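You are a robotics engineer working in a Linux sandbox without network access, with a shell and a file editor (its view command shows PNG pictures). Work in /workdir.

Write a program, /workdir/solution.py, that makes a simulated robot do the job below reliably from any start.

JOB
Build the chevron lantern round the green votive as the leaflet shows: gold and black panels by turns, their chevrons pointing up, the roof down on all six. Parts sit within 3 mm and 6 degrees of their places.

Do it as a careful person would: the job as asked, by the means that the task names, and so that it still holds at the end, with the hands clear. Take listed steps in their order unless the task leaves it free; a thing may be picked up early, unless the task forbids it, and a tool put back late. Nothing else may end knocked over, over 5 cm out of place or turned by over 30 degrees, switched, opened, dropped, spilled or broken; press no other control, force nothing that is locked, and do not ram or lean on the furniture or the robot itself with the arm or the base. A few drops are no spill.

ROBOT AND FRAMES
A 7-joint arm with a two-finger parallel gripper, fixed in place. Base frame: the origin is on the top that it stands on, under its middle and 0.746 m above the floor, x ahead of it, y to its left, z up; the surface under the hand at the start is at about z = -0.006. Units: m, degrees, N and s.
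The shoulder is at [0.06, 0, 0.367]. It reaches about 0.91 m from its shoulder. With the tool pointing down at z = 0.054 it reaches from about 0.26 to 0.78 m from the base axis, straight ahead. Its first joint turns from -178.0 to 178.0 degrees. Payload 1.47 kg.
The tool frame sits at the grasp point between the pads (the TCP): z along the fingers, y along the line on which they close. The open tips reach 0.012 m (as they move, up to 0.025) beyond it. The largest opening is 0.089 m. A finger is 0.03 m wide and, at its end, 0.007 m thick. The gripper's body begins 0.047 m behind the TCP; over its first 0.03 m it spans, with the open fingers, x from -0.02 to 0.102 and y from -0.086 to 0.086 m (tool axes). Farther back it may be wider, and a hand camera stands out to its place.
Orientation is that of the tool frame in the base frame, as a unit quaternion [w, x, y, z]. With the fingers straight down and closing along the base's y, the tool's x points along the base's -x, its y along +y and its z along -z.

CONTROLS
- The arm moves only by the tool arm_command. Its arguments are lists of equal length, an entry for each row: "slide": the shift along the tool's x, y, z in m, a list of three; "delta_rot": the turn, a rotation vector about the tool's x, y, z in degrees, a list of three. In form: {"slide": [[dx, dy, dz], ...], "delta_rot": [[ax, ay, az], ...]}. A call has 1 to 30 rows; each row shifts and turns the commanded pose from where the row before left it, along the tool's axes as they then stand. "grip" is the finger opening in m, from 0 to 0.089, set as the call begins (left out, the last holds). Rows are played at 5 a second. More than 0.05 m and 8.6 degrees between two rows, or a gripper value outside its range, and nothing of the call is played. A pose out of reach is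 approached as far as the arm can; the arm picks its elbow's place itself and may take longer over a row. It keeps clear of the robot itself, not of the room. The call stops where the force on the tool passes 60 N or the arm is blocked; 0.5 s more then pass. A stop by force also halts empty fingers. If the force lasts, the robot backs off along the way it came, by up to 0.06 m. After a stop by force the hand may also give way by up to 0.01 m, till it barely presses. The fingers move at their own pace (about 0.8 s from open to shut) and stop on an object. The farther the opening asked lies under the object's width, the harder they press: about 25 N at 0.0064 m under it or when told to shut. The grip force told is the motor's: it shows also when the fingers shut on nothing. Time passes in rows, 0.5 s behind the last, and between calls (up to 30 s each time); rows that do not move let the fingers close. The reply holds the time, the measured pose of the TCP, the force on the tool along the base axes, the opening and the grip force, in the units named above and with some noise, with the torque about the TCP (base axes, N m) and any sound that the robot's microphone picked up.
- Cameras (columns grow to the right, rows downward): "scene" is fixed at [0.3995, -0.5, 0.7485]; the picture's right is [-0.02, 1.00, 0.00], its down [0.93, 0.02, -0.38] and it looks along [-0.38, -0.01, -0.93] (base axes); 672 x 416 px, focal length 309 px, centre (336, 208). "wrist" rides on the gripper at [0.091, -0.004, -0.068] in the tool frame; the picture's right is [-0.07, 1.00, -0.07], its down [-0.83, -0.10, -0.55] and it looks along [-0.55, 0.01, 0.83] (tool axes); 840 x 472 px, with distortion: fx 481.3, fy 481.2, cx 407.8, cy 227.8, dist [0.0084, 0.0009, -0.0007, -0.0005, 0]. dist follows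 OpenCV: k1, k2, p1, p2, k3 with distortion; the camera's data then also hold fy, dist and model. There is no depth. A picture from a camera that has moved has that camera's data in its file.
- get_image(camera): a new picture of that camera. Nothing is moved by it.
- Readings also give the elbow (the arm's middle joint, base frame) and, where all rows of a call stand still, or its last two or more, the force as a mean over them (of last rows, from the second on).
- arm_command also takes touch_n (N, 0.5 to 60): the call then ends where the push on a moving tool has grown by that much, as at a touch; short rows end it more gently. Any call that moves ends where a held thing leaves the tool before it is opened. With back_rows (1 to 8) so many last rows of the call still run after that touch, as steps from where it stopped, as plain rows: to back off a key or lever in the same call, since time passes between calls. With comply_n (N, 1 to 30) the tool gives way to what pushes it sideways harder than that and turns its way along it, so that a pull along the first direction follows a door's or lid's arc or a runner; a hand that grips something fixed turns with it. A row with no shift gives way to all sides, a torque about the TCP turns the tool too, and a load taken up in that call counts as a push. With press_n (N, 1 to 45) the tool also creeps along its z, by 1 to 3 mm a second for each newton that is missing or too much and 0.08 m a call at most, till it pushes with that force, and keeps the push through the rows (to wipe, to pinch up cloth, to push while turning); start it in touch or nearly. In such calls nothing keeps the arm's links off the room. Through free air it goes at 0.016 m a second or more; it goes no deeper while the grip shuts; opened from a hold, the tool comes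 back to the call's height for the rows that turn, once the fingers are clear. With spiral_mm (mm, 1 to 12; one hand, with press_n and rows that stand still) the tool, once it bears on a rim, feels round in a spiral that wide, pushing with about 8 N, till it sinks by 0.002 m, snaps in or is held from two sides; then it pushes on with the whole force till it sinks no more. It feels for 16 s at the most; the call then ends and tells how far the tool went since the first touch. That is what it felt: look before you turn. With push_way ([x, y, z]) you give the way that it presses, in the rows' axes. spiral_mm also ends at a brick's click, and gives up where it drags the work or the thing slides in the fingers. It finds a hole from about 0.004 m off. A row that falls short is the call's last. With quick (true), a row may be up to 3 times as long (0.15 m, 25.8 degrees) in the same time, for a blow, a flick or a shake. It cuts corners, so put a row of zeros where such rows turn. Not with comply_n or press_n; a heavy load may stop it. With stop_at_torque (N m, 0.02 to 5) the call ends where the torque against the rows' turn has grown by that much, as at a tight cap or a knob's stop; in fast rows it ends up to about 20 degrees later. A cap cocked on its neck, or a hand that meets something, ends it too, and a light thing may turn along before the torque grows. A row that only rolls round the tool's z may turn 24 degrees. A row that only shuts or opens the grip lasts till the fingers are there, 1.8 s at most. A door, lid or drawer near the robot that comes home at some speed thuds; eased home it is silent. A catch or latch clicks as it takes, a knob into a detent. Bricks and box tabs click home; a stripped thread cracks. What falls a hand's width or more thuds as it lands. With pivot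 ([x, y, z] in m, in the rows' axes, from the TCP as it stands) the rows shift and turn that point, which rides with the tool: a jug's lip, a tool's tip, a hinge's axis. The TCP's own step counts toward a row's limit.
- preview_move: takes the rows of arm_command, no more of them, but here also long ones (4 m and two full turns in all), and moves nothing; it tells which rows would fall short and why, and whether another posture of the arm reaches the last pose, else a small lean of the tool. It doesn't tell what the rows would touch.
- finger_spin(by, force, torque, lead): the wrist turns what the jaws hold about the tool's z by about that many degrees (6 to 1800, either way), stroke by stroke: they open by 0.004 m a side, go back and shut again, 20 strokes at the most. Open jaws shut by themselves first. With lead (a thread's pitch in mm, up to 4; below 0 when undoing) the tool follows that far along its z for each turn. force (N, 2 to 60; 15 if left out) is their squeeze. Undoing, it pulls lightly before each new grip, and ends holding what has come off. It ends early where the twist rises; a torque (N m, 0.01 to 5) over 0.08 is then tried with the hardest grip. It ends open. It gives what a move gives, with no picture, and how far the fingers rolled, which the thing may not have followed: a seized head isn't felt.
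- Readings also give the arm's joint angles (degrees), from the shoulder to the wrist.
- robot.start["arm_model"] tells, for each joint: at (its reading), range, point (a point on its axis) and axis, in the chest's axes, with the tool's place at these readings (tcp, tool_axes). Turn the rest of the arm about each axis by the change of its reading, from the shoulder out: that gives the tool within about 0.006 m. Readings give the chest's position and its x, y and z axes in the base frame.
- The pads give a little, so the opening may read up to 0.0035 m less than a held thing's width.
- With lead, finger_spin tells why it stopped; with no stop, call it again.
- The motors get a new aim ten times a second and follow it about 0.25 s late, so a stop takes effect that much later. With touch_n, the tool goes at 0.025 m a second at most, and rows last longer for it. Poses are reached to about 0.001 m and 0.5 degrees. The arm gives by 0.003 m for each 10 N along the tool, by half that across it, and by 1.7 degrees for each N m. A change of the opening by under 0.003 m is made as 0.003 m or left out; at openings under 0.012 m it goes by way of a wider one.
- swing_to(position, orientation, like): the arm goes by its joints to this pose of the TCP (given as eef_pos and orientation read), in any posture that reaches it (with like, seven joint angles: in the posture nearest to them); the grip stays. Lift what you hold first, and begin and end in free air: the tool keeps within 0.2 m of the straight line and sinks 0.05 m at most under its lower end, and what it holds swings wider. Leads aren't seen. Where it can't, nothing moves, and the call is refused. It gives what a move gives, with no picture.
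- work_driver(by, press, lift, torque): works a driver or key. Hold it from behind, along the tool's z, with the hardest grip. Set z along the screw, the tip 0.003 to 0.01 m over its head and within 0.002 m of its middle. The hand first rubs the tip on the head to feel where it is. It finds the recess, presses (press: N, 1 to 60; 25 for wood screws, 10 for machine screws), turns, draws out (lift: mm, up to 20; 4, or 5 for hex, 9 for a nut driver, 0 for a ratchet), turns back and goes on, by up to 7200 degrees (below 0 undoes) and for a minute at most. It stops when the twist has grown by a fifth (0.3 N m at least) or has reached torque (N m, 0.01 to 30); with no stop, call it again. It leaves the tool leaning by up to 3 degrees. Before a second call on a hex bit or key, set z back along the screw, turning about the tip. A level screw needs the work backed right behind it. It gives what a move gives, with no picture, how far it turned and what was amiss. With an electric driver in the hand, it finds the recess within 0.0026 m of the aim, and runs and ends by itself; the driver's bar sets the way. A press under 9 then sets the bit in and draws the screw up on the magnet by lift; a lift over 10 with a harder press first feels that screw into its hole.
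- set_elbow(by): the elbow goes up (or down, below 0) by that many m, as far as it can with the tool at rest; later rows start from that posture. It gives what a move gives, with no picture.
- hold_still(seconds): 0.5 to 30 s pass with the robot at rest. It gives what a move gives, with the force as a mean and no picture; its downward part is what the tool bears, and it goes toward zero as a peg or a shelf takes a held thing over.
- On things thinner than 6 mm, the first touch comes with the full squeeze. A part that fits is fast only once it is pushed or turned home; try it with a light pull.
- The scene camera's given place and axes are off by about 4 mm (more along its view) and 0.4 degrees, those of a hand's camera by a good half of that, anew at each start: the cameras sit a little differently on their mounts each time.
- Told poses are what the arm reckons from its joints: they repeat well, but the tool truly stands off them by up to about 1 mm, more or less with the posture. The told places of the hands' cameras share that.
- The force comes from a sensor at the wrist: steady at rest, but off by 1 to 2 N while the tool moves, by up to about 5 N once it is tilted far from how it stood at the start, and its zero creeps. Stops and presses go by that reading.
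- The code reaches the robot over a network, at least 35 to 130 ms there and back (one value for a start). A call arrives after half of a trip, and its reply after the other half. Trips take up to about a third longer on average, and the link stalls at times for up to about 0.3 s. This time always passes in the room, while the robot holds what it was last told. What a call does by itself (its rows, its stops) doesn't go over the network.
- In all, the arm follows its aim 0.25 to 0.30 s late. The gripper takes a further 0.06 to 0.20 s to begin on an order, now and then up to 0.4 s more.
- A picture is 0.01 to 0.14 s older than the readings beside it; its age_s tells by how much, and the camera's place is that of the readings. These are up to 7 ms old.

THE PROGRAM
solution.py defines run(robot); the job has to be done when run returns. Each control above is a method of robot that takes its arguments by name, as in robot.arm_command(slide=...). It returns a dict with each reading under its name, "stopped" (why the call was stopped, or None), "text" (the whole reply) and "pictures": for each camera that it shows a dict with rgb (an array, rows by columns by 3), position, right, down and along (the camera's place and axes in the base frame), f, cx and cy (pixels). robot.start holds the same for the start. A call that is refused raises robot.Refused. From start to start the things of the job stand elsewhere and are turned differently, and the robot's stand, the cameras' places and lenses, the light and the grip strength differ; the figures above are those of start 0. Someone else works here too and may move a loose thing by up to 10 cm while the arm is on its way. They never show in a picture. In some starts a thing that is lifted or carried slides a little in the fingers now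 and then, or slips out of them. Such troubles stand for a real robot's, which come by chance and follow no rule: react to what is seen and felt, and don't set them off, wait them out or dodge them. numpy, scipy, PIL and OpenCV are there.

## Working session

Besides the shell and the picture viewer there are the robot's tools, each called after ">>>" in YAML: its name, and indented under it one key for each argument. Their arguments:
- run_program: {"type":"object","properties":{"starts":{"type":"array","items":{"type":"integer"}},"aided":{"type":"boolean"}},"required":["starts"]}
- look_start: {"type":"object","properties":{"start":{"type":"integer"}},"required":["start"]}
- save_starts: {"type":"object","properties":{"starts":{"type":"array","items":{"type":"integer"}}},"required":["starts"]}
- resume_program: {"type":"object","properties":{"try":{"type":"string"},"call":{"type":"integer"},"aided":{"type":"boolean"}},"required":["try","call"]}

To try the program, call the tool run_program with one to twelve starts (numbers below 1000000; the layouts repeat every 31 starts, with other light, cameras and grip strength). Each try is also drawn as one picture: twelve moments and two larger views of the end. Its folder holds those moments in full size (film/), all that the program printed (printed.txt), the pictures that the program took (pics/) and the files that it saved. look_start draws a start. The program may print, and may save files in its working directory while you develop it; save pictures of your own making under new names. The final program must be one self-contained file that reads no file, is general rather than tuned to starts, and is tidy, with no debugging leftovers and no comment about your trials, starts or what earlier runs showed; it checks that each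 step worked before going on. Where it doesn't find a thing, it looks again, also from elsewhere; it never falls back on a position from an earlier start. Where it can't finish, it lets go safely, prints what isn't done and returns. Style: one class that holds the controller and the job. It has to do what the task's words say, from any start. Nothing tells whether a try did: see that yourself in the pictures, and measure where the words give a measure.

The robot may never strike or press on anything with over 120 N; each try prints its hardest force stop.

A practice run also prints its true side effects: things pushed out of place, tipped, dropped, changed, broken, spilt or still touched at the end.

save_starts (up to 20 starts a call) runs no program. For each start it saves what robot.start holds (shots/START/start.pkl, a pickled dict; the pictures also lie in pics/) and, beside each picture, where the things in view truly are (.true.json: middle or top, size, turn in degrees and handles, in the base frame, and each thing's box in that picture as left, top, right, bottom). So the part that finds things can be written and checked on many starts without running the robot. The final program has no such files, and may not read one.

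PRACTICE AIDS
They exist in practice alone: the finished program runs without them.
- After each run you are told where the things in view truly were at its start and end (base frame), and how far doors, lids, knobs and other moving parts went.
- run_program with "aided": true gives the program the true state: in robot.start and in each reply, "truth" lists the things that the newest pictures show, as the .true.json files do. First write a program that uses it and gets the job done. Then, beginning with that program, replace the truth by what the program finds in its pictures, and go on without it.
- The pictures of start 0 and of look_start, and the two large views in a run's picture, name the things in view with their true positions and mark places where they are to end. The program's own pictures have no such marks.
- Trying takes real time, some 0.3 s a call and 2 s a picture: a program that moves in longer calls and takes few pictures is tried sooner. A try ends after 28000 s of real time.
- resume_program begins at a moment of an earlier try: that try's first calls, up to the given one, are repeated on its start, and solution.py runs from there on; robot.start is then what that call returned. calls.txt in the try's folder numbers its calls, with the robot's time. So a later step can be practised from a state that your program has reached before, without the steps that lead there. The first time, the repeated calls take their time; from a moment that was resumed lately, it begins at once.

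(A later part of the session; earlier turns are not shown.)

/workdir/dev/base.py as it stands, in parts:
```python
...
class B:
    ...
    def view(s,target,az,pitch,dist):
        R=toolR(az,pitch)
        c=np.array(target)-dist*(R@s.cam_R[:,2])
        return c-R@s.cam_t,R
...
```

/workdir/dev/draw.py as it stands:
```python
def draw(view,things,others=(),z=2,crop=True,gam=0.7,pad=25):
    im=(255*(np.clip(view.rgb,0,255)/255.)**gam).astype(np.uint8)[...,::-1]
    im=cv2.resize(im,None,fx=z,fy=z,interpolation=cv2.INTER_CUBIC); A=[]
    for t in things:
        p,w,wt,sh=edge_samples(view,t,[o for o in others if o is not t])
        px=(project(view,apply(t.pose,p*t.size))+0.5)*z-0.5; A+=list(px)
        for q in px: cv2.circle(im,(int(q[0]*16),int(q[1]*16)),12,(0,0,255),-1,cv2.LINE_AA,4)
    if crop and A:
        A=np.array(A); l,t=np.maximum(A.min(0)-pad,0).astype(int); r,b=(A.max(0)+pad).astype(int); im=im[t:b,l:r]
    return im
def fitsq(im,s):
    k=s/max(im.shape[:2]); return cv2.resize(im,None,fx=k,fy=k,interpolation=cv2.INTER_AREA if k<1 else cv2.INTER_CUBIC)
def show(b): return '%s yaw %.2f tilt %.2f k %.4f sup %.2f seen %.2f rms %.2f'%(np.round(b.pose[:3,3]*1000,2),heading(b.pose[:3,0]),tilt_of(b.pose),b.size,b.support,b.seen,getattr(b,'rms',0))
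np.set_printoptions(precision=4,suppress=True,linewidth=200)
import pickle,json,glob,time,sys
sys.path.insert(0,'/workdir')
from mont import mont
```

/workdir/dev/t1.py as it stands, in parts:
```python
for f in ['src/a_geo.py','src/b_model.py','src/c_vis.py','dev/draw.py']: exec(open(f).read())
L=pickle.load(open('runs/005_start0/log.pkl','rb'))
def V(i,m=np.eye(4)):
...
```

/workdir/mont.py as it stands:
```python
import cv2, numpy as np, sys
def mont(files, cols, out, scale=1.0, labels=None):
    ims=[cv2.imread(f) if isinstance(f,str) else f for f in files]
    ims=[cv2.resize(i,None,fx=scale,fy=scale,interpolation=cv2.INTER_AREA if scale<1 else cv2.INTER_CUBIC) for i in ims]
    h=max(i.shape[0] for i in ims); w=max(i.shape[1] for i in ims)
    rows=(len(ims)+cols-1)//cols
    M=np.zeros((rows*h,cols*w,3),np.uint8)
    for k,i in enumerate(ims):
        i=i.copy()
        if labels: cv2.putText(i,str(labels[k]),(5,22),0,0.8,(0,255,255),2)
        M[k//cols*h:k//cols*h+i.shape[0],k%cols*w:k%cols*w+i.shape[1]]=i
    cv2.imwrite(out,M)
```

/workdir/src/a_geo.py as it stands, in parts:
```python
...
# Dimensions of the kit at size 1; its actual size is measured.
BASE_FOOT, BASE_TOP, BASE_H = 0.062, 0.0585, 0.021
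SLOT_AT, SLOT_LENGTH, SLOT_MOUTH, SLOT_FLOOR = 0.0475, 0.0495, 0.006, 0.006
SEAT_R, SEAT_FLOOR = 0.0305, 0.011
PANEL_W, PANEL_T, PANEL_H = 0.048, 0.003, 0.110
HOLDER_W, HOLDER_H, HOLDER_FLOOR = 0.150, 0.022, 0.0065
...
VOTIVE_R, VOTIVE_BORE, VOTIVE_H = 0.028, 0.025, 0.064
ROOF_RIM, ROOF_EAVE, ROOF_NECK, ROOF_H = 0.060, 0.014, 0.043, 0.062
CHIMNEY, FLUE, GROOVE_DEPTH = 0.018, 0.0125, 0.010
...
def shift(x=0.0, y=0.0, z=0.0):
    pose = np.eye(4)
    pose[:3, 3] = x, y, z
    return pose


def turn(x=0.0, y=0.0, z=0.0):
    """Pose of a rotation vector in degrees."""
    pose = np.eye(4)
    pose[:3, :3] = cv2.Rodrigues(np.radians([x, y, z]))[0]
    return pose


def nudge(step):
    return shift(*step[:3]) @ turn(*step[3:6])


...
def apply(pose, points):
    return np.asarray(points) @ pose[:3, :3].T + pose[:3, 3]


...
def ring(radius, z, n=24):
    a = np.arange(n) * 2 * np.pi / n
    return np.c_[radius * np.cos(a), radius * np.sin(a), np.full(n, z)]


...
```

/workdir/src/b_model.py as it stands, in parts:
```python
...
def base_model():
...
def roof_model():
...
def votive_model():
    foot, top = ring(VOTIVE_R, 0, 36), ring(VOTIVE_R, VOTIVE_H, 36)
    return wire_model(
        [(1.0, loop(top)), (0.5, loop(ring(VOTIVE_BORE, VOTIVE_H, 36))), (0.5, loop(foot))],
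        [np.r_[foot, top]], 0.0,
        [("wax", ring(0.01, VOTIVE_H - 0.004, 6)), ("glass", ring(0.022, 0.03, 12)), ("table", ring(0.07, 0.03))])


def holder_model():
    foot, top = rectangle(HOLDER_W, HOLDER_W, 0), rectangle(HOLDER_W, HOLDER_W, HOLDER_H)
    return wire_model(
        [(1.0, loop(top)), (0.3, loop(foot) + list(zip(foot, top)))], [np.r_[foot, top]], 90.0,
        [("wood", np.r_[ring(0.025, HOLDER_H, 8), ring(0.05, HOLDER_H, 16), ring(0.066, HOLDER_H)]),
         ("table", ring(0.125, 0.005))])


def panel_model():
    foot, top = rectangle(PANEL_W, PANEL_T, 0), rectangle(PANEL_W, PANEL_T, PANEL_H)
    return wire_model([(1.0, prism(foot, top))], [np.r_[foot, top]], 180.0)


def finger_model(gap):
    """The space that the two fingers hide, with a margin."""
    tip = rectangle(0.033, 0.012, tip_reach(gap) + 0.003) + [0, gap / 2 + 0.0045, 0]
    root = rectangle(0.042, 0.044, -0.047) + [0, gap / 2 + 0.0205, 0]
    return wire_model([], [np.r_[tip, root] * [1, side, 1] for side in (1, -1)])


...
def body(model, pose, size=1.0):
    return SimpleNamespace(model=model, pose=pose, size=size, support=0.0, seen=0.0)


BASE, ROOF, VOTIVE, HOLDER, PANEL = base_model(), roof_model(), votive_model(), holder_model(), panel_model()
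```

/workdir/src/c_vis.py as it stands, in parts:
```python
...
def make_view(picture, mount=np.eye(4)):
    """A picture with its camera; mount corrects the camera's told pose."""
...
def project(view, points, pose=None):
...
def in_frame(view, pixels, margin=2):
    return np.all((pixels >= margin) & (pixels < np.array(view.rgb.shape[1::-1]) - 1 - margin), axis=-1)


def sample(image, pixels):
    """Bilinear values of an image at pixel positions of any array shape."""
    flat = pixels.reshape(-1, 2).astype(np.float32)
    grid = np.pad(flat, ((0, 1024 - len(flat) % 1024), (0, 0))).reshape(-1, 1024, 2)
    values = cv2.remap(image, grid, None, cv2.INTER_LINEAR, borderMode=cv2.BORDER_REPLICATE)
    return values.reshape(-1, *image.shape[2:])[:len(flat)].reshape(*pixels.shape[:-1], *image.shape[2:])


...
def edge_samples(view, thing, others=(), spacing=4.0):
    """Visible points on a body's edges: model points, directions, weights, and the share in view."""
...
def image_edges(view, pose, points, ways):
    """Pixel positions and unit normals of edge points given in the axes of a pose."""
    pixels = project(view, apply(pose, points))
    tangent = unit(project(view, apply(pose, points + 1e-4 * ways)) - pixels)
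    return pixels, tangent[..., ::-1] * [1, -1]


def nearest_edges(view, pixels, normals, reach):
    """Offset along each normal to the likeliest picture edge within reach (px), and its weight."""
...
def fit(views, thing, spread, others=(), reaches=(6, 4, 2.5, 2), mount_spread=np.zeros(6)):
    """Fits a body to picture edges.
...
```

View /workdir/tmp/a.png

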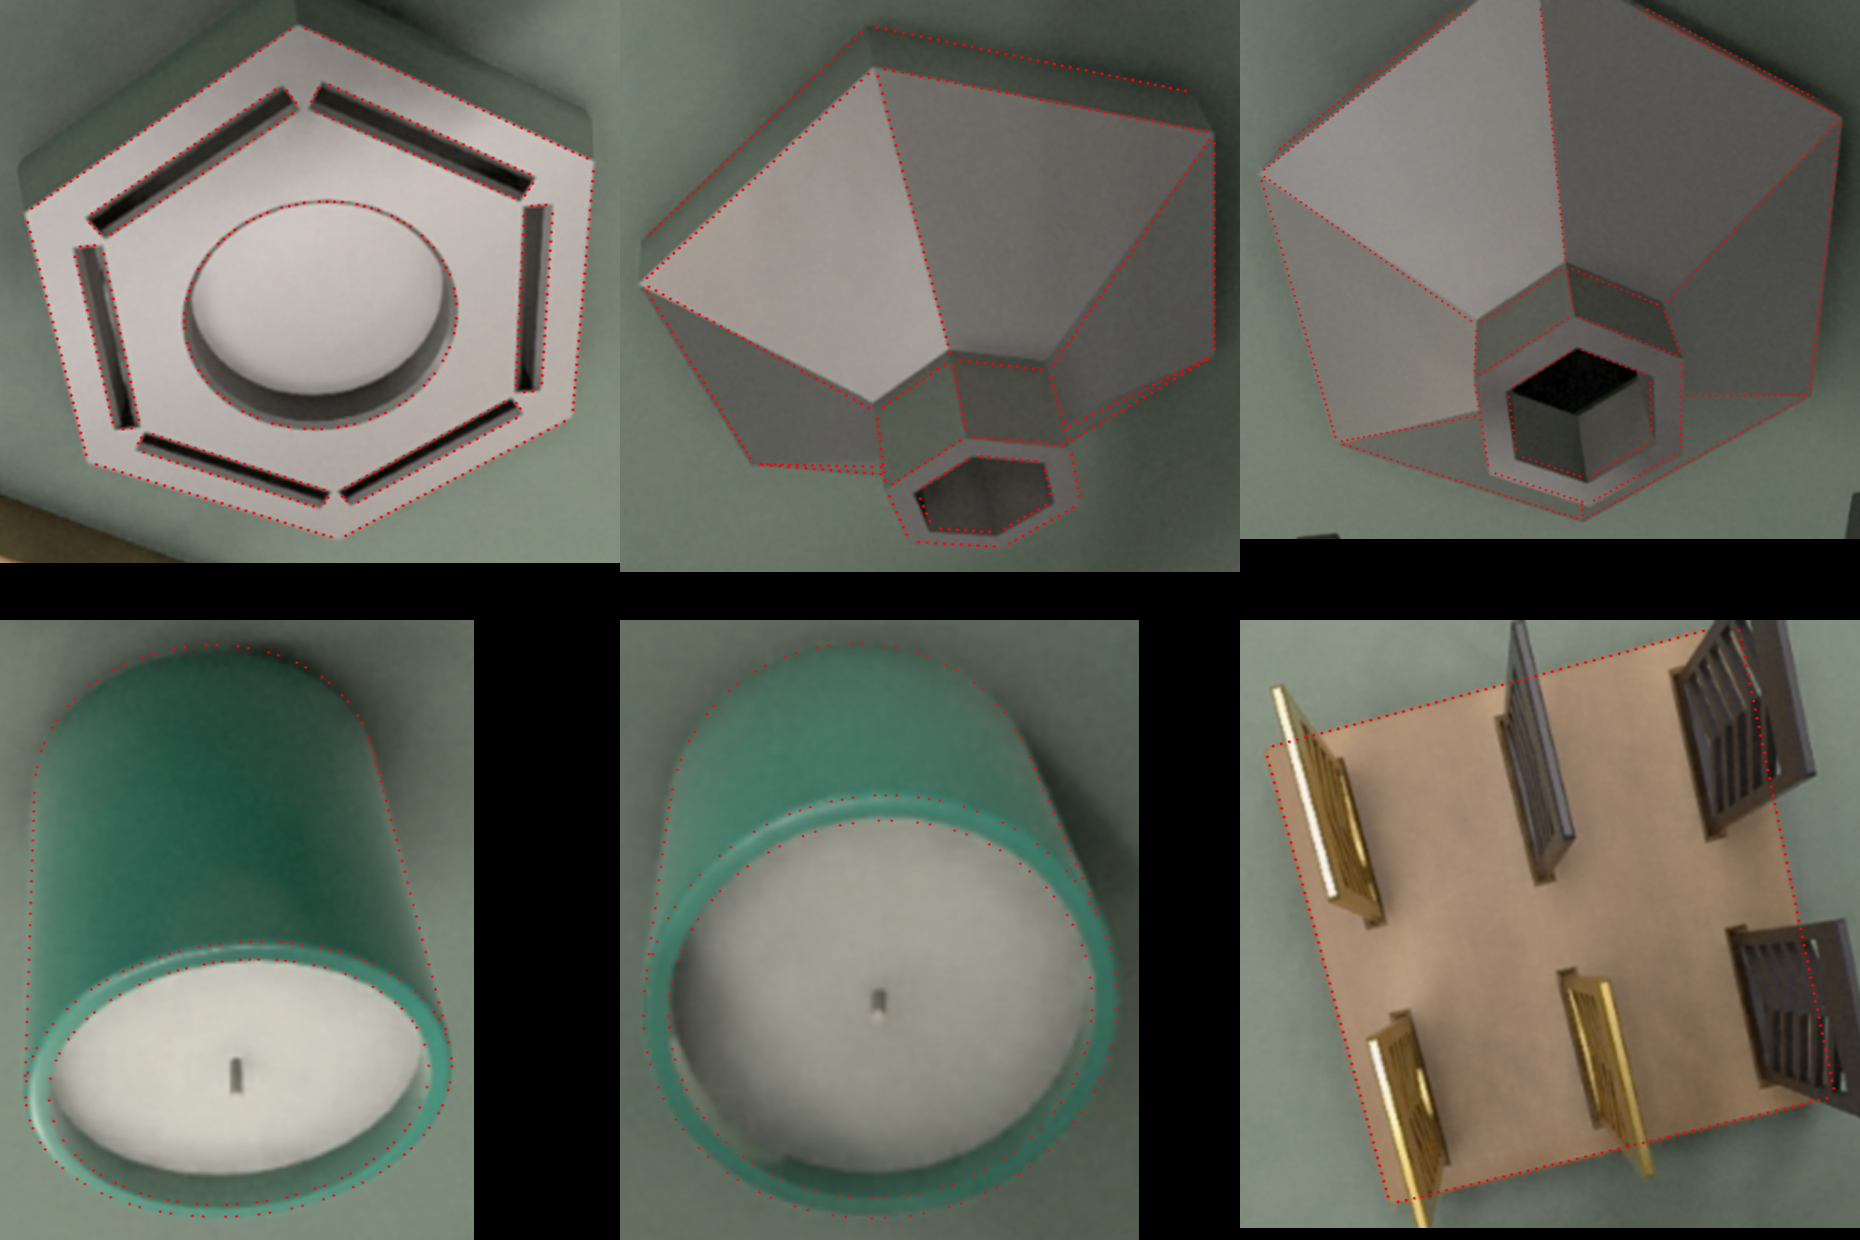

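```bash
cd /workdir; cat > dev/dims.py <<'E'
for f in ['src/a_geo.py','src/b_model.py','src/c_vis.py','dev/draw.py']: exec(open(f).read())
from scipy.optimize import least_squares
L=pickle.load(open('runs/005_start0/log.pkl','rb'))
def V(i):
    v=make_view(L[i][1]); T=shift(*L[i][2]); T[:3,:3]=L[i][3]; v.hiding=[body(finger_model(L[i][4]),T)]; return v
views=[V(i) for i in (0,1,2,3,4,5,6,8,9,12,13,14,15,16,17)]
X=np.linalg.inv(views[0].told)@views[0].hiding[0].pose
for n in (11,14,16,20,22):
    P=json.load(open(f'runs/004_start0/pics/{n:03d}_wrist.json')); P['rgb']=cv2.imread(f'runs/004_start0/pics/{n:03d}_wrist.png')[...,::-1]
    v=make_view(P); v.hiding=[body(finger_model(0.089),v.told@X)]; views.append(v)
K=1.075
GX,GY=0.04,0.055
names='BASE_TOP BASE_H SLOT_AT SLOT_LENGTH SLOT_MOUTH SEAT_R PANEL_W PANEL_T HOLDER_W HOLDER_H HOLDER_FLOOR VOTIVE_R VOTIVE_BORE VOTIVE_H ROOF_RIM ROOF_EAVE ROOF_NECK ROOF_H CHIMNEY FLUE GX GY'.split()
G=globals()
x=np.r_[[G[n]*1000 for n in names],-6.5, 207.3,-429.9,140, -86.3,-379.5,25.2, 169.8,-256.9, 376.3,-521,164.4, -1.4,-1.7,1.9,-.18,-.23,-.24, np.zeros(18), np.zeros(3*len(views))]
n=len(names)
def build(x):
    for a,b in zip(names,x): G[a]=b/1000
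    z=x[n]/1000; y=x[n+1:]
    P=lambda a,b,c=0: shift(a/1000,b/1000,z)@turn(z=c)
    B=[body(base_model(),P(*y[0:3]),K),body(roof_model(),P(*y[3:6]),K),body(votive_model(),P(*y[6:8]),K),body(holder_model(),P(*y[8:11]),K)]
    pm=panel_model()
    for i,(a,b) in enumerate(product((-GX,GX),(-GY,0,GY))):
        e=y[17+3*i:20+3*i]
        B.append(body(pm,B[3].pose@shift(a*K+e[0]/1000,b*K,0.013*K)@turn(x=e[1],z=e[2])@shift(z=(HOLDER_FLOOR-0.013)*K),K))
    m=nudge(np.r_[y[11:14]/1000,y[14:17]])
    return B,[shift(*y[35+3*j:38+3*j]/1000)@v.told@m for j,v in enumerate(views)]
for i in range(6):
    sc=[]
    for l in (-2.3,2.3):
        x[n+1+18+3*i]=l; B,C=build(x)
        for v,c in zip(views,C): v.pose=c
        sc.append(fit(views,B[4+i],[0,0,0,.3,0,0,0],[b for b in B if b is not B[4+i]],reaches=(3,)).support)
    x[n+1+18+3*i]=(-2.3,2.3)[int(np.argmax(sc))]; print(np.round(sc,2))
for reach in (5,4,3,2,2):
    B,C=build(x); M=[]
    for j,(v,c) in enumerate(zip(views,C)):
        v.pose=c
        for bi,b in enumerate(B):
            p,w,wt,_=edge_samples(v,b,[o for o in B if o is not b])
            if not len(p): continue
            E=b.model.edges; d=E[:,1]-E[:,0]; t=np.clip(((p[:,None]-E[:,0])*d).sum(2)/(d*d).sum(1),0,1)
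            ei=np.linalg.norm(E[:,0]+t[...,None]*d-p[:,None],axis=2).argmin(1); t=t[np.arange(len(p)),ei]
            px,nn=image_edges(v,b.pose,p*K,w); off,cl=nearest_edges(v,px,nn,reach)
            M.append((j,bi,ei,t[:,None],nn,px+off[:,None]*nn,np.sqrt(cl*wt)))
    def res(x):
        B,C=build(x); R=[]
        for j,bi,ei,t,nn,tg,w in M:
            E=B[bi].model.edges[ei]
            R.append(w*((project(views[j],apply(B[bi].pose,K*(E[:,0]*(1-t)+E[:,1]*t)),C[j])-tg)*nn).sum(1))
        return np.concatenate(R+[x[n+18:n+36:3]*0.3,np.tile(x[n+36:]*0.3,20)])
    s=least_squares(res,x,loss='cauchy',f_scale=0.25*reach,max_nfev=6); x=s.x
    print(reach,np.median(np.abs(s.fun)))
print(dict(zip(names,x[:n].round(2).tolist()))); print(x[n:n+18]); print(x[n+18:n+36].reshape(6,3)); print(x[n+36:].reshape(-1,3).T.round(2))
B,C=build(x)
mont([fitsq(draw(views[i],B[3:],B,z=3),900) for i in (-2,-4)],2,'tmp/a.png')
E
time python3 dev/dims.py
```

```text
[0.66 0.21]
[0.69 0.24]
[0.55 0.19]
[0.53 0.28]
[0.58 0.3 ]
[0.71 0.34]
5 0.2819797513673474
4 0.1598334610160963
3 0.11075260142061716
2 0.09619878368290855
2 0.09573529107232909
{'BASE_TOP': 58.01, 'BASE_H': 20.57, 'SLOT_AT': 46.99, 'SLOT_LENGTH': 49.03, 'SLOT_MOUTH': 6.19, 'SEAT_R': 30.61, 'PANEL_W': 48.27, 'PANEL_T': 2.13, 'HOLDER_W': 149.61, 'HOLDER_H': 21.0, 'HOLDER_FLOOR': 5.53, 'VOTIVE_R': 27.77, 'VOTIVE_BORE': 25.07, 'VOTIVE_H': 62.93, 'ROOF_RIM': 59.92, 'ROOF_EAVE': 13.74, 'ROOF_NECK': 39.72, 'ROOF_H': 61.68, 'CHIMNEY': 17.99, 'FLUE': 12.91, 'GX': 39.96, 'GY': 54.86}
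[  -6.1108  207.4464 -429.6957  139.8582  -86.0216 -379.239    25.1427  170.2174 -256.6808  376.3081 -521.1293  164.3397   -1.9134   -1.474     1.5522   -0.1739   -0.1862   -0.0918]
[[ 0.0511 -2.5092  0.2426]
 [ 0.2427 -2.512   0.5516]
 [ 0.1639 -2.7672  0.2697]
 [ 0.2634 -2.5038 -0.236 ]
 [ 0.0247 -2.4861 -0.0873]
 [ 0.1706 -2.7184 -0.0276]]
[[ 0.36  0.13 -0.26  0.1  -0.26  0.09  0.01  0.12  0.24  0.24 -0.14  0.26 -0.09  0.22 -0.01  0.18 -0.02 -0.49 -0.38 -0.32]
 [-0.21  0.06  0.17  0.63  0.25 -0.21 -0.34 -0.41  0.11 -0.2   0.01  0.58 -0.28  0.03 -0.01  0.05 -0.12  0.18 -0.08 -0.1 ]
 [-0.4  -0.19 -0.05 -0.14 -0.12 -0.01  0.31  0.45 -0.    0.75 -0.17 -0.4   0.1  -0.05  0.09 -0.33 -0.16  0.24  0.15  0.03]]
real	0m30.677s
user	0m35.030s
sys	0m0.595s
```

View /workdir/tmp/a.png

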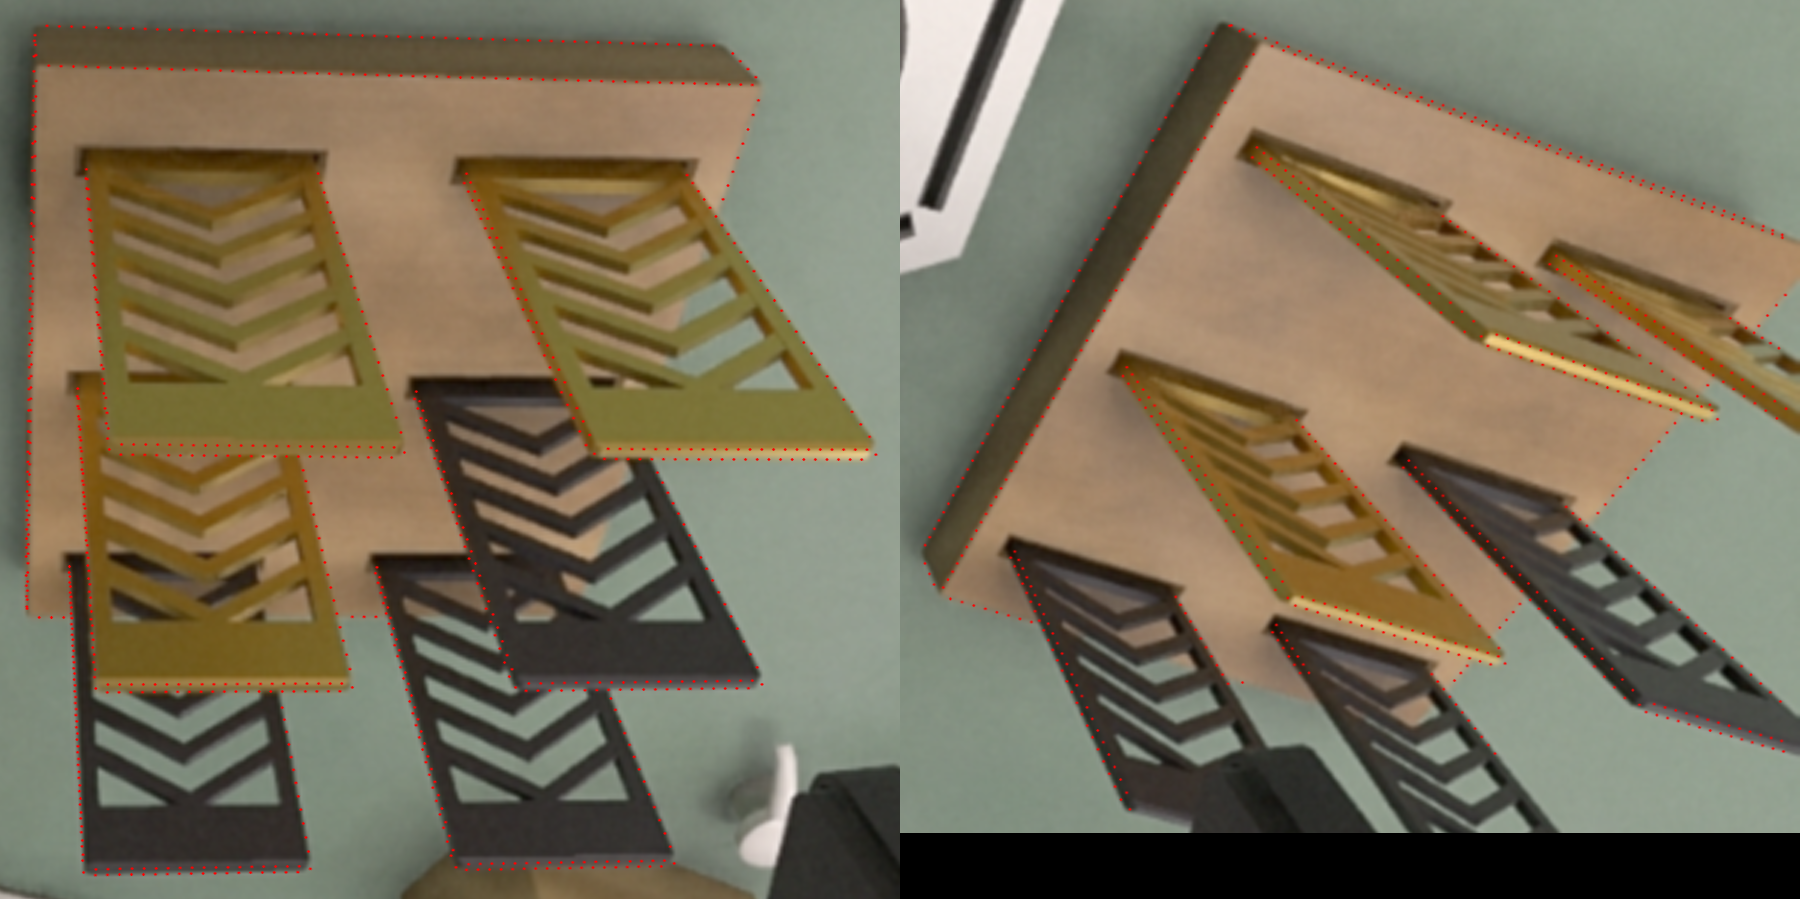

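```bash
cd /workdir; python3 - <<'E'
import re
s=open('src/a_geo.py').read()
a=s.index('BASE_FOOT, BASE_TOP'); b=s.index('UP = ')
s=s[:a]+'''BASE_FOOT, BASE_TOP, BASE_H = 0.062, 0.058, 0.021
SLOT_AT, SLOT_LENGTH, SLOT_MOUTH, SLOT_FLOOR = 0.047, 0.0491, 0.0062, 0.006
SEAT_R, SEAT_FLOOR = 0.0306, 0.011
PANEL_W, PANEL_T, PANEL_H = 0.048, 0.0028, 0.110
HOLDER_W, HOLDER_H, HOLDER_FLOOR = 0.1498, 0.0216, 0.006
HOLDER_SLOTS = list(product((-0.04, 0.04), (-0.055, 0.0, 0.055)))
VOTIVE_R, VOTIVE_BORE, VOTIVE_H = 0.0278, 0.0251, 0.0634
ROOF_RIM, ROOF_EAVE, ROOF_NECK, ROOF_H = 0.060, 0.014, 0.040, 0.062
CHIMNEY, FLUE, GROOVE_DEPTH = 0.018, 0.013, 0.010

'''+s[b:]
open('src/a_geo.py','w').write(s)
E
cat > dev/common.py <<'E'
import glob
for f in sorted(glob.glob('/workdir/src/[a-e]_*.py'))+['/workdir/dev/draw.py']: exec(open(f).read())
NAMES={'lantern base':BASE,'lantern roof':ROOF,'green votive':VOTIVE,'panel holder':HOLDER}
def truth(i):
    t=json.load(open(f'shots/{i}/pics/000_scene.true.json'))['things']+json.load(open(f'shots/{i}/pics/000_wrist.true.json'))['things']
    T={x['name']:x for x in t}; r=T['lantern roof']; k=r['size'][0]/0.13856; z=r['foot_top_z'][0]
    return {n:body(m,shift(*T[n]['centre'][:2],z)@turn(z=T[n]['yaw']),k) for n,m in NAMES.items() if n in T}
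E
cat > dev/t2.py <<'E'
exec(open('dev/common.py').read())
np.set_printoptions(precision=2,suppress=True,linewidth=200,sign=' ',floatmode='fixed')
def ab(c): c=np.log(c+4); return np.stack([c[...,1]-c[...,0],c[...,1]-c[...,2],c[...,1]],-1)
for i in range(0,31):
    s=pickle.load(open(f'shots/{i}/start.pkl','rb')); T=truth(i); v=make_view(s['pictures']['scene'])
    o='%2d '%i
    for n,b in T.items():
        vals=[]
        for c,p in b.model.probes:
            px=project(v,apply(b.pose,p*b.size)); vals.append(np.median(ab(sample(v.rgb,px[in_frame(v,px)])),axis=0) if in_frame(v,px).any() else np.zeros(3))
        if n=='lantern roof': o='%2d T%s '%(i,vals[-1])+o[3:]
        o+=n.split()[1][0]+''.join(str(x-vals[-1]) for x in vals[:-1])+' '
    print(o)
E
python3 dev/t2.py | awk 'NR%2==0'
```

```text
 1 T[ 0.13  0.20  4.64] b[-0.13 -0.10  0.31] r[-0.12 -0.07 -0.25] v[-0.08 -0.04  0.32][-0.08 -0.04  0.22] h[-0.35  0.25 -0.53] 
 3 T[ 0.20  0.25  4.58] b[-0.17 -0.15 -0.04] r[-0.15 -0.12 -0.30] v[-0.14 -0.17 -1.39][ 0.41  0.01 -0.53] h[-0.34  0.12 -0.52] 
 5 T[ 0.19  0.23  4.56] b[-0.14 -0.14  0.64] r[-0.13 -0.12 -0.36] v[-0.10 -0.09  0.41][-0.04 -0.07  0.29] h[-0.36  0.08 -0.46] 
 7 T[ 0.09  0.21  4.34] b[-0.13 -0.10  0.42] r[-0.10 -0.08 -0.15] v[-0.10 -0.06  0.55][ 0.18  0.08 -0.14] 
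 9 T[ 0.04  0.05  4.63] b[-0.15 -0.04 -0.39] r[-0.16 -0.02 -0.25] v[ 0.12  0.09  0.00][ 0.69  0.23 -0.52] h[-0.42  0.29 -0.51] 
11 T[ 0.19  0.22  4.67] b[-0.21 -0.14  0.07] r[-0.19 -0.11 -0.50] v[-0.17 -0.09  0.34][ 0.38  0.06 -0.37] 
13 T[ 0.16  0.18  4.82] b[-0.14 -0.09  0.02] r[-0.13 -0.08 -0.04] v[-0.04 -0.05  0.19][ 0.49  0.08 -0.44] h[-0.31  0.11 -0.62] 
15 T[ 0.11  0.07  4.53] b[-0.14 -0.09 -0.18] r[-0.11 -0.07 -0.55] v[-0.09 -0.04  0.31][ 0.10  0.01 -0.01] h[-0.37  0.29 -0.51] 
17 T[ 0.10  0.06  4.50] b[-0.16 -0.02 -0.04] r[-0.16  0.00 -0.29] v[-0.12  0.02  0.48][ 0.09  0.05 -0.03] h[-0.35  0.22 -0.19] 
19 T[ 0.22  0.10  4.77] b[-0.21 -0.09 -0.20] r[-0.20 -0.08 -0.11] v[-0.18 -0.05  0.22][ 0.21  0.09 -0.49] 
21 T[ 0.14  0.09  4.62] b[-0.12 -0.10  0.44] r[-0.11 -0.08 -0.15] v[-0.09 -0.05  0.44][ 0.41  0.12 -0.36] h[-0.33  0.15 -0.34] 
23 T[ 0.18  0.06  4.39] b[-0.16 -0.03 -0.19] r[-0.13 -0.04 -0.11] v[-0.06  0.00  0.45][ 0.70  0.11 -0.15] h[-0.37  0.31 -0.18] 
25 T[ 0.20  0.16  4.58] b[-0.19 -0.10  0.03] r[-0.17 -0.09 -0.25] v[-0.16 -0.07  0.52][ 0.44  0.04 -0.25] h[-0.37  0.17 -0.67] 
27 T[ 0.18  0.15  4.56] b[-0.18 -0.11  0.12] r[-0.16 -0.10 -0.29] v[-0.16 -0.08  0.51][ 0.37  0.12 -0.14] h[-0.39  0.09 -0.41] 
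29 T[ 0.17  0.17  4.48] b[-0.15 -0.12 -0.36] r[-0.14 -0.13 -0.22] v[ 0.02 -0.08  0.31][ 0.59  0.02 -0.37] h[-0.35  0.21 -0.38] 
```

```bash
cd /workdir; cat > src/d_find.py <<'E'
def tones(rgb):
    """Log ratios green/red and green/blue, and log brightness."""
    c = np.log(rgb + 4)
    return np.stack([c[..., 1] - c[..., 0], c[..., 1] - c[..., 2], c[..., 1]], -1)


# Ranges of the tones, relative to the green table's, and the share of probes that should lie in them.
COLOURS = {
    "table": ((-0.06, -0.08, -1.0), (0.06, 0.08, 0.7), 1.0),
    "metal": ((-0.28, -0.25, -1.5), (-0.06, 0.05, 2.0), 1.0),
    "wood": ((-0.65, -0.03, -1.6), (-0.23, 1.2, 1.0), 0.7),
    "wax": ((-0.28, -0.25, 0.05), (0.15, 0.12, 2.0), 0.8),
    "glass": ((0.13, -0.25, -2.0), (3.0, 0.45, 0.8), 0.5),
}


def colour_match(view, model, places, size):
    """How well the colours round each place on the table suit the model, from 0 to 1."""
    image = tones(view.rgb)
    seen = {}
    for name, points in model.probes:
        pixels = project(view, places[:, None] + points * size)
        seen[name] = sample(image, pixels), in_frame(view, pixels, 0)
    around = seen["table"][0]
    greener = np.argsort(around[..., 0], axis=1)[:, 12:20, None]
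    table = np.median(np.take_along_axis(around, greener, axis=1), axis=1, keepdims=True)
    score = np.clip((table[:, 0, 0] + 0.04) / 0.06, 0, 1) * np.clip(table[:, 0, :2].sum(1) / 0.08, 0, 1)
    for name, (values, framed) in seen.items():
        low, high, share = COLOURS[name]
        inside = np.clip(0.5 + np.minimum(values - table - low, high - (values - table)) / 0.04, 0, 1).prod(2)
        score *= np.minimum(np.where(framed, inside, 0.4 * share).mean(1) / share, 1)
    return score


def propose(view, model, table_z, size, count):
    """The places within the arm's reach whose colours suit the model best, with their scores."""
    step = 0.006 if model is VOTIVE else 0.01
    axis = np.arange(-1.02, 1.02, step)
    places = np.stack([*np.meshgrid(axis, axis), np.full((len(axis),) * 2, table_z)], -1).reshape(-1, 3)
    radius = np.hypot(places[:, 0], places[:, 1])
    places = places[(radius > 0.17) & (radius < 1.02) & in_frame(view, project(view, places + 0.03 * UP))]
    if not len(places):
        return []
    scores = np.concatenate([colour_match(view, model, places[i:i + 8000], size) for i in range(0, len(places), 8000)])
    best = []
    while len(best) < count and scores.max() > 0.15:
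        distance = np.linalg.norm(places - places[scores.argmax()], axis=1)
        plateau = (distance < 0.035) & (scores > 0.9 * scores.max())
        best.append((places[plateau].mean(axis=0), scores.max()))
        scores[distance < 0.06] = 0
    return best


def edge_field(view):
    """Per pixel, the edge direction as a doubled angle, its length saturating with contrast."""
    image = np.sqrt(view.rgb + 4)
    image = 2.5 * image - 1.5 * image.mean(axis=2, keepdims=True)
    gx, gy = (cv2.Sobel(image, cv2.CV_32F, i, 1 - i, scale=1 / 8) for i in (1, 0))
    field = np.stack([(gx * gx - gy * gy).mean(2), 2 * (gx * gy).mean(2)], -1)
    return cv2.GaussianBlur(field / (np.linalg.norm(field, axis=2, keepdims=True) + 0.03), (0, 0), 0.7)


def align(view, model, place, sizes, others=(), span=0.024):
    """The position, yaw and size near a place at which the model's edges best match the picture's."""
    field = edge_field(view)
    step = np.clip(1.5 * np.linalg.norm(place - view.pose[:3, 3]) / view.focal[0], 0.0012, 0.004)
    axis = np.arange(-span, span + 1e-6, step)
    offsets = np.stack(np.meshgrid(axis, axis), -1).reshape(-1, 2)
    best, best_score = body(model, shift(*place), sizes[0]), -np.inf
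    for size, yaw in product(sizes, np.arange(0, model.period or 1, 4.0)):
        trial = body(model, shift(*place) @ turn(z=yaw), size)
        points, ways, weights, _ = edge_samples(view, trial, others, spacing=0.012 / step)
        if len(points) < 10:
            continue
        pixels, normals = image_edges(view, trial.pose, points * size, ways)
        world = apply(trial.pose, points * size)
        slopes = np.stack([project(view, world + 1e-3 * e) - pixels for e in np.eye(3)[:2]]) / 1e-3
        wanted = np.c_[normals[:, 0] ** 2 - normals[:, 1] ** 2, 2 * normals.prod(1)] * weights[:, None]
        scores = np.einsum("opc,pc->o", sample(field, pixels + np.tensordot(offsets, slopes, 1)), wanted) / weights.sum()
        if scores.max() > best_score:
            best, best_score = body(model, shift(*offsets[scores.argmax()]) @ trial.pose, size), scores.max()
    return best


def detect(view, model, table_z, size=None, others=(), count=3):
    """Candidates for a part that stands on the table, the best first."""
    sizes = [size] if size else [0.93, 0.98, 1.03, 1.08]
    found = []
    for place, colour in propose(view, model, table_z, np.mean(sizes), count):
        spread = [0.005, 0.005, 0.001, 0, 0, 4 if model.period else 0, 0.003 if size else 0.03]
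        thing = fit([view], align(view, model, place, sizes, others), spread, others, (4, 3, 2))
        thing.score = colour * thing.support * min(1.0, 1.5 * thing.seen)
        found.append(thing)
    return sorted(found, key=lambda t: -t.score)


E
python3 - <<'E'
s=open('/workdir/src/b_model.py').read()
s=s.replace('''[("wax", ring(0.01, VOTIVE_H - 0.004, 6)), ("glass", ring(0.022, 0.03, 12)), ("table", ring(0.07, 0.03))])''','''[("wax", ring(0.01, VOTIVE_H - 0.002, 6)), ("glass", np.r_[ring(0.022, 0.008, 10), ring(0.026, 0.03, 10)]),
         ("table", ring(0.07, 0.03))])''')
open('/workdir/src/b_model.py','w').write(s)
E
cat > dev/t3.py <<'E'
exec(open('dev/common.py').read())
cam=sys.argv[1]
for i in range(0,31):
    s=pickle.load(open(f'shots/{i}/start.pkl','rb')); T=truth(i); v=make_view(s['pictures'][cam]); t0=time.time()
    if cam=='wrist': v.hiding=[body(finger_model(0.089),shift(*s['eef_pos'])@turn(y=180))]
    o='%2d'%i
    for n,m in NAMES.items():
        D=detect(v,m,-0.005); e=''
        vis='?' if n not in T else ('+' if in_frame(v,project(v,T[n].pose[:3,3]+0.03*UP)) else '-')
        for d in D[:2]:
            err=np.linalg.norm(d.pose[:2,3]-T[n].pose[:2,3])*1000 if n in T else -1
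            e+=' %s%.2f/%.2f'%('X' if err>30 else '(%d)'%err,d.score,d.support)
        o+=' |%s%s%-27s'%(n.split()[1][0],vis,e)
    print(o,'%.0fs'%(time.time()-t0))
E
export OMP_NUM_THREADS=1; python3 dev/t3.py scene > tmp/s.txt & python3 dev/t3.py wrist > tmp/w.txt; wait; cat tmp/s.txt tmp/w.txt | tr -s ' '
```

```text
 0 |b+ (6)1.00/1.00 X0.43/0.49 |r+ (9)0.64/0.75 X0.63/0.63 |v+ (7)0.77/0.77 X0.47/0.54 |h+ (7)1.00/1.00 X0.36/0.49 2s
 1 |b+ (3)1.00/1.00 X0.54/0.54 |r+ (2)0.87/0.88 X0.68/0.68 |v+ X0.12/0.74 X0.09/0.51 |h+ (6)0.92/0.92 (19)0.46/0.62 2s
 2 |b+ (5)0.95/0.95 X0.48/0.54 |r+ (4)0.78/0.89 X0.64/0.67 |v+ (4)0.82/0.86 X0.19/0.68 |h+ (25)0.76/0.90 (15)0.48/0.68 1s
 3 |b+ (0)0.95/0.95 X0.36/0.47 |r+ X0.59/0.59 (1)0.59/0.81 |v+ X0.32/0.44 X0.26/0.33 |h+ (2)0.90/0.92 (24)0.37/0.58 2s
 4 |b? (-1)1.00/1.00 (-1)0.43/0.47 |r+ (8)0.73/0.79 X0.61/0.61 |v+ X0.55/0.61 X0.27/0.42 |h+ (6)0.89/0.92 (11)0.57/0.79 2s
 5 |b+ (5)1.00/1.00 X0.55/0.58 |r+ (8)0.95/0.95 X0.60/0.60 |v+ (4)0.88/0.88 X0.42/0.50 |h+ (5)0.77/0.83 X0.37/0.57 2s
 6 |b+ (5)0.87/0.95 X0.32/0.39 |r- X0.49/0.55 X0.26/0.35 |v+ (10)0.87/0.87 X0.24/0.47 |h+ (4)0.82/0.86 (16)0.49/0.74 2s
 7 |b+ (5)1.00/1.00 X0.58/0.58 |r+ (8)0.89/0.89 X0.67/0.67 |v+ (5)0.97/0.97 X0.24/0.39 |h? (-1)0.82/0.83 (-1)0.40/0.63 2s
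 8 |b+ (7)0.93/0.93 X0.52/0.61 |r+ (9)0.78/0.90 X0.69/0.69 |v+ (9)0.75/0.82 X0.25/0.87 |h+ (7)0.78/0.93 (24)0.68/0.85 2s
 9 |b+ (7)0.81/0.84 X0.52/0.57 |r+ (6)0.82/0.95 X0.61/0.66 |v+ (11)0.85/0.93 X0.10/0.32 |h+ (6)0.77/0.89 (12)0.52/0.72 2s
10 |b+ (3)1.00/1.00 X0.40/0.49 |r- X0.58/0.58 X0.26/0.36 |v+ (2)0.60/0.60 X0.18/0.53 |h+ (7)0.66/0.76 (11)0.59/0.72 2s
11 |b+ (7)0.96/0.96 X0.56/0.56 |r+ (7)0.97/0.97 X0.73/0.73 |v+ (10)1.00/1.00 X0.11/0.23 |h? (-1)0.85/0.90 (-1)0.44/0.68 1s
12 |b? (-1)0.83/0.87 (-1)0.57/0.61 |r+ (15)0.87/0.93 X0.65/0.68 |v+ (17)0.70/0.84 X0.27/0.58 |h? (-1)0.78/0.94 (-1)0.55/0.85 2s
13 |b+ (13)1.00/1.00 X0.48/0.51 |r+ (20)0.67/0.80 X0.60/0.60 |v+ (17)0.88/0.88 X0.20/0.36 |h+ (9)0.88/0.88 (18)0.49/0.60 1s
14 |b? (-1)1.00/1.00 (-1)0.62/0.62 |r+ (4)0.97/0.97 X0.60/0.60 |v+ (6)0.67/0.67 X0.20/0.39 |h+ (2)0.91/0.95 (15)0.49/0.76 1s
15 |b+ (6)0.92/0.92 X0.56/0.56 |r+ (3)0.90/0.91 X0.64/0.64 |v+ (4)0.81/0.81 |h+ (9)0.82/0.94 (23)0.53/0.71 2s
16 |b? (-1)1.00/1.00 (-1)0.37/0.60 |r+ (11)0.63/0.95 X0.61/0.61 |v+ (7)0.90/0.90 X0.11/0.24 |h? (-1)0.78/0.78 (-1)0.33/0.56 2s
17 |b+ (11)0.99/0.99 X0.60/0.62 |r+ (12)0.92/0.94 X0.64/0.64 |v+ (12)0.62/0.62 |h+ (11)0.99/0.99 (11)0.93/0.99 2s
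18 |b? (-1)0.75/0.93 (-1)0.46/0.55 |r- X0.43/0.57 X0.39/0.47 |v+ (11)0.88/0.88 X0.33/0.54 |h+ X0.70/0.73 (3)0.47/0.70 2s
19 |b+ (9)0.99/0.99 X0.62/0.62 |r+ (7)0.94/0.94 X0.72/0.72 |v+ (6)0.78/0.78 X0.22/0.50 |h? (-1)0.82/0.94 (-1)0.51/0.73 2s
20 |b+ (6)0.77/0.87 X0.69/0.73 |r+ (5)0.90/0.97 X0.57/0.65 |v+ (4)1.00/1.00 X0.33/0.53 |h+ (4)0.84/0.97 X0.45/0.61 2s
21 |b+ (1)1.00/1.00 X0.57/0.61 |r+ (1)0.85/0.93 X0.61/0.61 |v+ (1)0.65/0.65 X0.06/0.38 |h+ (3)0.88/0.92 X0.44/0.65 2s
22 |b+ (8)1.00/1.00 X0.60/0.60 |r+ (9)0.90/0.90 X0.58/0.58 |v+ (8)0.87/0.87 X0.09/0.36 |h+ (7)0.87/0.87 X0.36/0.53 2s
23 |b+ (10)0.76/0.80 X0.44/0.47 |r+ (12)0.85/0.92 X0.47/0.51 |v+ (13)0.75/0.86 X0.10/0.28 |h+ (11)0.78/0.87 (23)0.44/0.70 1s
24 |b? (-1)0.97/0.97 (-1)0.41/0.49 |r- X0.67/0.67 X0.31/0.39 |v+ (17)0.76/0.81 X0.44/0.62 |h+ (6)0.80/0.87 (22)0.46/0.63 2s
25 |b+ (4)0.93/0.97 X0.45/0.51 |r+ (4)0.76/0.90 X0.64/0.66 |v+ (4)0.80/0.80 X0.20/0.43 |h+ (8)0.77/0.77 (18)0.39/0.49 2s
26 |b? (-1)0.92/0.92 (-1)0.50/0.50 |r+ (4)0.88/0.92 X0.61/0.61 |v+ (5)1.00/1.00 X0.18/0.34 |h? (-1)0.85/0.85 (-1)0.46/0.62 2s
27 |b+ (3)0.97/0.97 X0.50/0.50 |r+ (2)0.84/0.84 X0.74/0.74 |v+ (2)1.00/1.00 X0.11/0.29 |h+ (5)0.89/0.89 (9)0.73/0.76 2s
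28 |b+ (5)0.80/0.87 X0.56/0.62 |r+ (10)0.80/0.92 X0.52/0.56 |v+ (11)0.63/0.72 X0.10/0.41 |h+ (14)0.79/0.92 X0.43/0.59 1s
29 |b+ (8)0.88/0.88 X0.61/0.62 |r+ (11)0.84/0.93 X0.58/0.58 |v+ (10)0.72/0.72 X0.15/0.56 |h+ (6)0.72/0.91 (25)0.63/0.83 1s
30 |b+ (5)0.59/0.78 X0.58/0.61 |r+ (9)0.94/0.94 X0.30/0.42 |v+ (9)0.75/0.75 X0.29/0.44 |h+ (3)0.87/0.95 (22)0.42/0.56 1s
 0 |b+ (3)1.00/1.00 X0.20/0.43 |r- X0.55/0.55 X0.20/0.45 |v+ (3)0.96/0.96 X0.02/0.09 |h+ (4)0.66/1.00 X0.37/0.63 2s
 1 |b- X0.20/0.39 X0.18/0.63 |r- X0.15/0.31 X0.14/0.34 |v- |h- X0.09/0.29 X0.05/0.14 2s
 2 |b+ (1)0.88/0.88 X0.47/0.57 |r+ (3)0.69/0.95 X0.63/0.63 |v+ (2)0.68/0.68 X0.16/0.38 |h+ (6)0.73/0.92 X0.18/0.41 2s
 3 |b+ (3)0.86/0.86 X0.54/0.58 |r+ (3)0.82/0.89 X0.57/0.57 |v+ (3)0.24/0.98 X0.16/0.22 |h- (5)0.26/0.78 (21)0.24/0.46 2s
 4 |b? (-1)0.60/0.84 (-1)0.34/0.55 |r+ (8)0.44/0.91 X0.36/0.60 |v- |h+ (4)0.43/0.52 (25)0.38/0.75 2s
 5 |b+ (6)0.55/0.83 (25)0.26/0.48 |r+ X0.38/0.62 X0.07/0.15 |v+ (13)0.12/0.94 X0.10/0.27 |h+ (1)0.76/0.87 X0.30/0.51 2s
 6 |b+ (2)0.90/0.90 X0.29/0.49 |r+ X0.35/0.35 (4)0.18/0.45 |v+ (8)0.77/0.80 X0.03/0.38 |h- (15)0.10/0.70 X0.07/0.57 2s
 7 |b- X0.12/0.48 X0.06/0.13 |r- X0.07/0.16 X0.03/0.09 |v+ (2)0.95/0.95 |h? 1s
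 8 |b+ (2)0.90/0.90 X0.54/0.54 |r+ (3)0.86/0.88 X0.46/0.46 |v+ (1)0.80/0.80 X0.00/0.00 |h- 1s
 9 |b+ (8)0.85/0.85 X0.47/0.54 |r+ (14)0.72/0.91 X0.53/0.53 |v+ (6)0.78/0.78 X0.00/0.00 |h+ (5)0.56/0.85 X0.12/0.24 2s
10 |b+ (2)0.79/0.79 X0.37/0.45 |r+ (1)0.75/0.96 X0.40/0.40 |v+ (7)0.00/0.00 X0.00/0.00 |h+ (3)0.39/0.52 (21)0.22/0.35 2s
11 |b+ (1)0.75/0.91 X0.03/0.31 |r- X0.39/0.51 X0.03/0.20 |v+ (1)0.40/0.72 |h? (-1)0.06/0.71 1s
12 |b? (-1)0.08/0.21 (-1)0.05/0.29 |r- X0.07/0.18 X0.04/0.13 |v- (8)0.03/0.37 |h? (-1)0.01/0.09 2s
13 |b+ (0)0.84/0.88 X0.50/0.51 |r+ (1)0.88/0.99 X0.47/0.52 |v+ (2)0.71/0.75 X0.05/0.14 |h+ (1)0.83/0.90 (14)0.62/0.81 2s
14 |b? (-1)0.11/0.19 (-1)0.09/0.15 |r- X0.10/0.19 X0.08/0.13 |v- X0.00/0.01 X0.00/0.00 |h+ (2)0.60/0.94 (7)0.35/0.78 3s
15 |b+ (1)1.00/1.00 (17)0.23/0.51 |r- X0.48/0.51 X0.08/0.21 |v- (1)0.38/0.92 X0.09/0.30 |h+ (2)0.91/0.97 X0.35/0.52 2s
16 |b? (-1)0.00/0.00 (-1)0.00/0.00 |r- X0.00/0.00 X0.00/0.00 |v+ (6)0.72/0.79 |h? (-1)0.09/0.48 (-1)0.02/0.06 1s
17 |b+ (1)0.97/0.97 X0.47/0.61 |r+ (1)0.66/0.90 X0.52/0.52 |v+ (2)0.75/0.75 X0.04/0.13 |h+ (2)0.87/0.92 (2)0.79/0.93 2s
18 |b? (-1)0.88/0.88 (-1)0.18/0.68 |r+ X0.46/0.46 (6)0.22/0.90 |v+ (5)0.73/0.73 |h+ (13)0.45/0.64 X0.15/0.52 2s
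19 |b+ (4)0.94/0.97 X0.15/0.30 |r- X0.41/0.41 X0.19/0.37 |v- X0.09/0.49 X0.03/0.15 |h? (-1)0.46/0.78 (-1)0.26/0.38 2s
20 |b+ (0)0.88/0.88 X0.54/0.54 |r+ (1)0.89/0.89 X0.50/0.51 |v+ (1)0.86/0.86 X0.08/0.34 |h+ (1)0.58/0.89 X0.15/0.40 2s
21 |b+ (2)0.84/0.84 X0.45/0.57 |r+ (3)0.59/0.84 X0.53/0.53 |v+ (4)0.47/0.77 X0.10/0.40 |h+ (2)0.64/0.67 X0.36/0.59 2s
22 |b+ (3)0.49/0.95 X0.30/0.47 |r+ (4)0.54/0.82 X0.22/0.57 |v+ (4)0.90/0.90 X0.04/0.11 |h- X0.06/0.50 1s
23 |b+ (3)0.56/0.96 X0.54/0.54 |r+ (1)0.87/0.91 X0.26/0.46 |v+ (1)0.68/0.68 X0.18/0.46 |h- 1s
24 |b? (-1)0.19/0.38 (-1)0.18/0.64 |r- X0.14/0.79 X0.08/0.19 |v+ (4)0.66/0.80 X0.15/0.60 |h+ (3)0.61/0.81 X0.24/0.37 2s
25 |b+ (2)0.84/0.84 X0.31/0.56 |r+ X0.52/0.52 (4)0.48/0.93 |v+ (2)0.62/0.65 X0.01/0.24 |h+ (2)0.57/0.78 (19)0.22/0.62 2s
26 |b? (-1)0.90/0.90 (-1)0.16/0.30 |r+ X0.48/0.48 X0.18/0.34 |v+ (3)0.82/0.82 X0.19/0.41 |h? (-1)0.39/0.67 (-1)0.16/0.57 2s
27 |b- X0.19/0.63 X0.01/0.03 |r- X0.00/0.01 X0.00/0.00 |v+ (2)0.44/0.92 |h- X0.03/0.48 X0.02/0.35 1s
28 |b+ (1)0.91/0.91 X0.51/0.55 |r+ (0)0.85/0.93 X0.53/0.53 |v+ (1)0.57/0.75 X0.00/0.04 |h+ (9)0.40/0.77 X0.16/0.36 2s
29 |b+ (4)0.69/0.86 X0.48/0.51 |r+ (5)0.79/0.91 X0.36/0.46 |v+ (3)0.70/0.76 X0.04/0.40 |h+ (3)0.60/0.72 (21)0.18/0.36 3s
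30 |b+ (2)0.91/0.91 X0.49/0.57 |r+ (1)0.82/0.95 X0.38/0.38 |v+ (4)0.25/0.90 X0.05/0.13 |h+ (12)0.48/0.68 X0.16/0.33 2s
```

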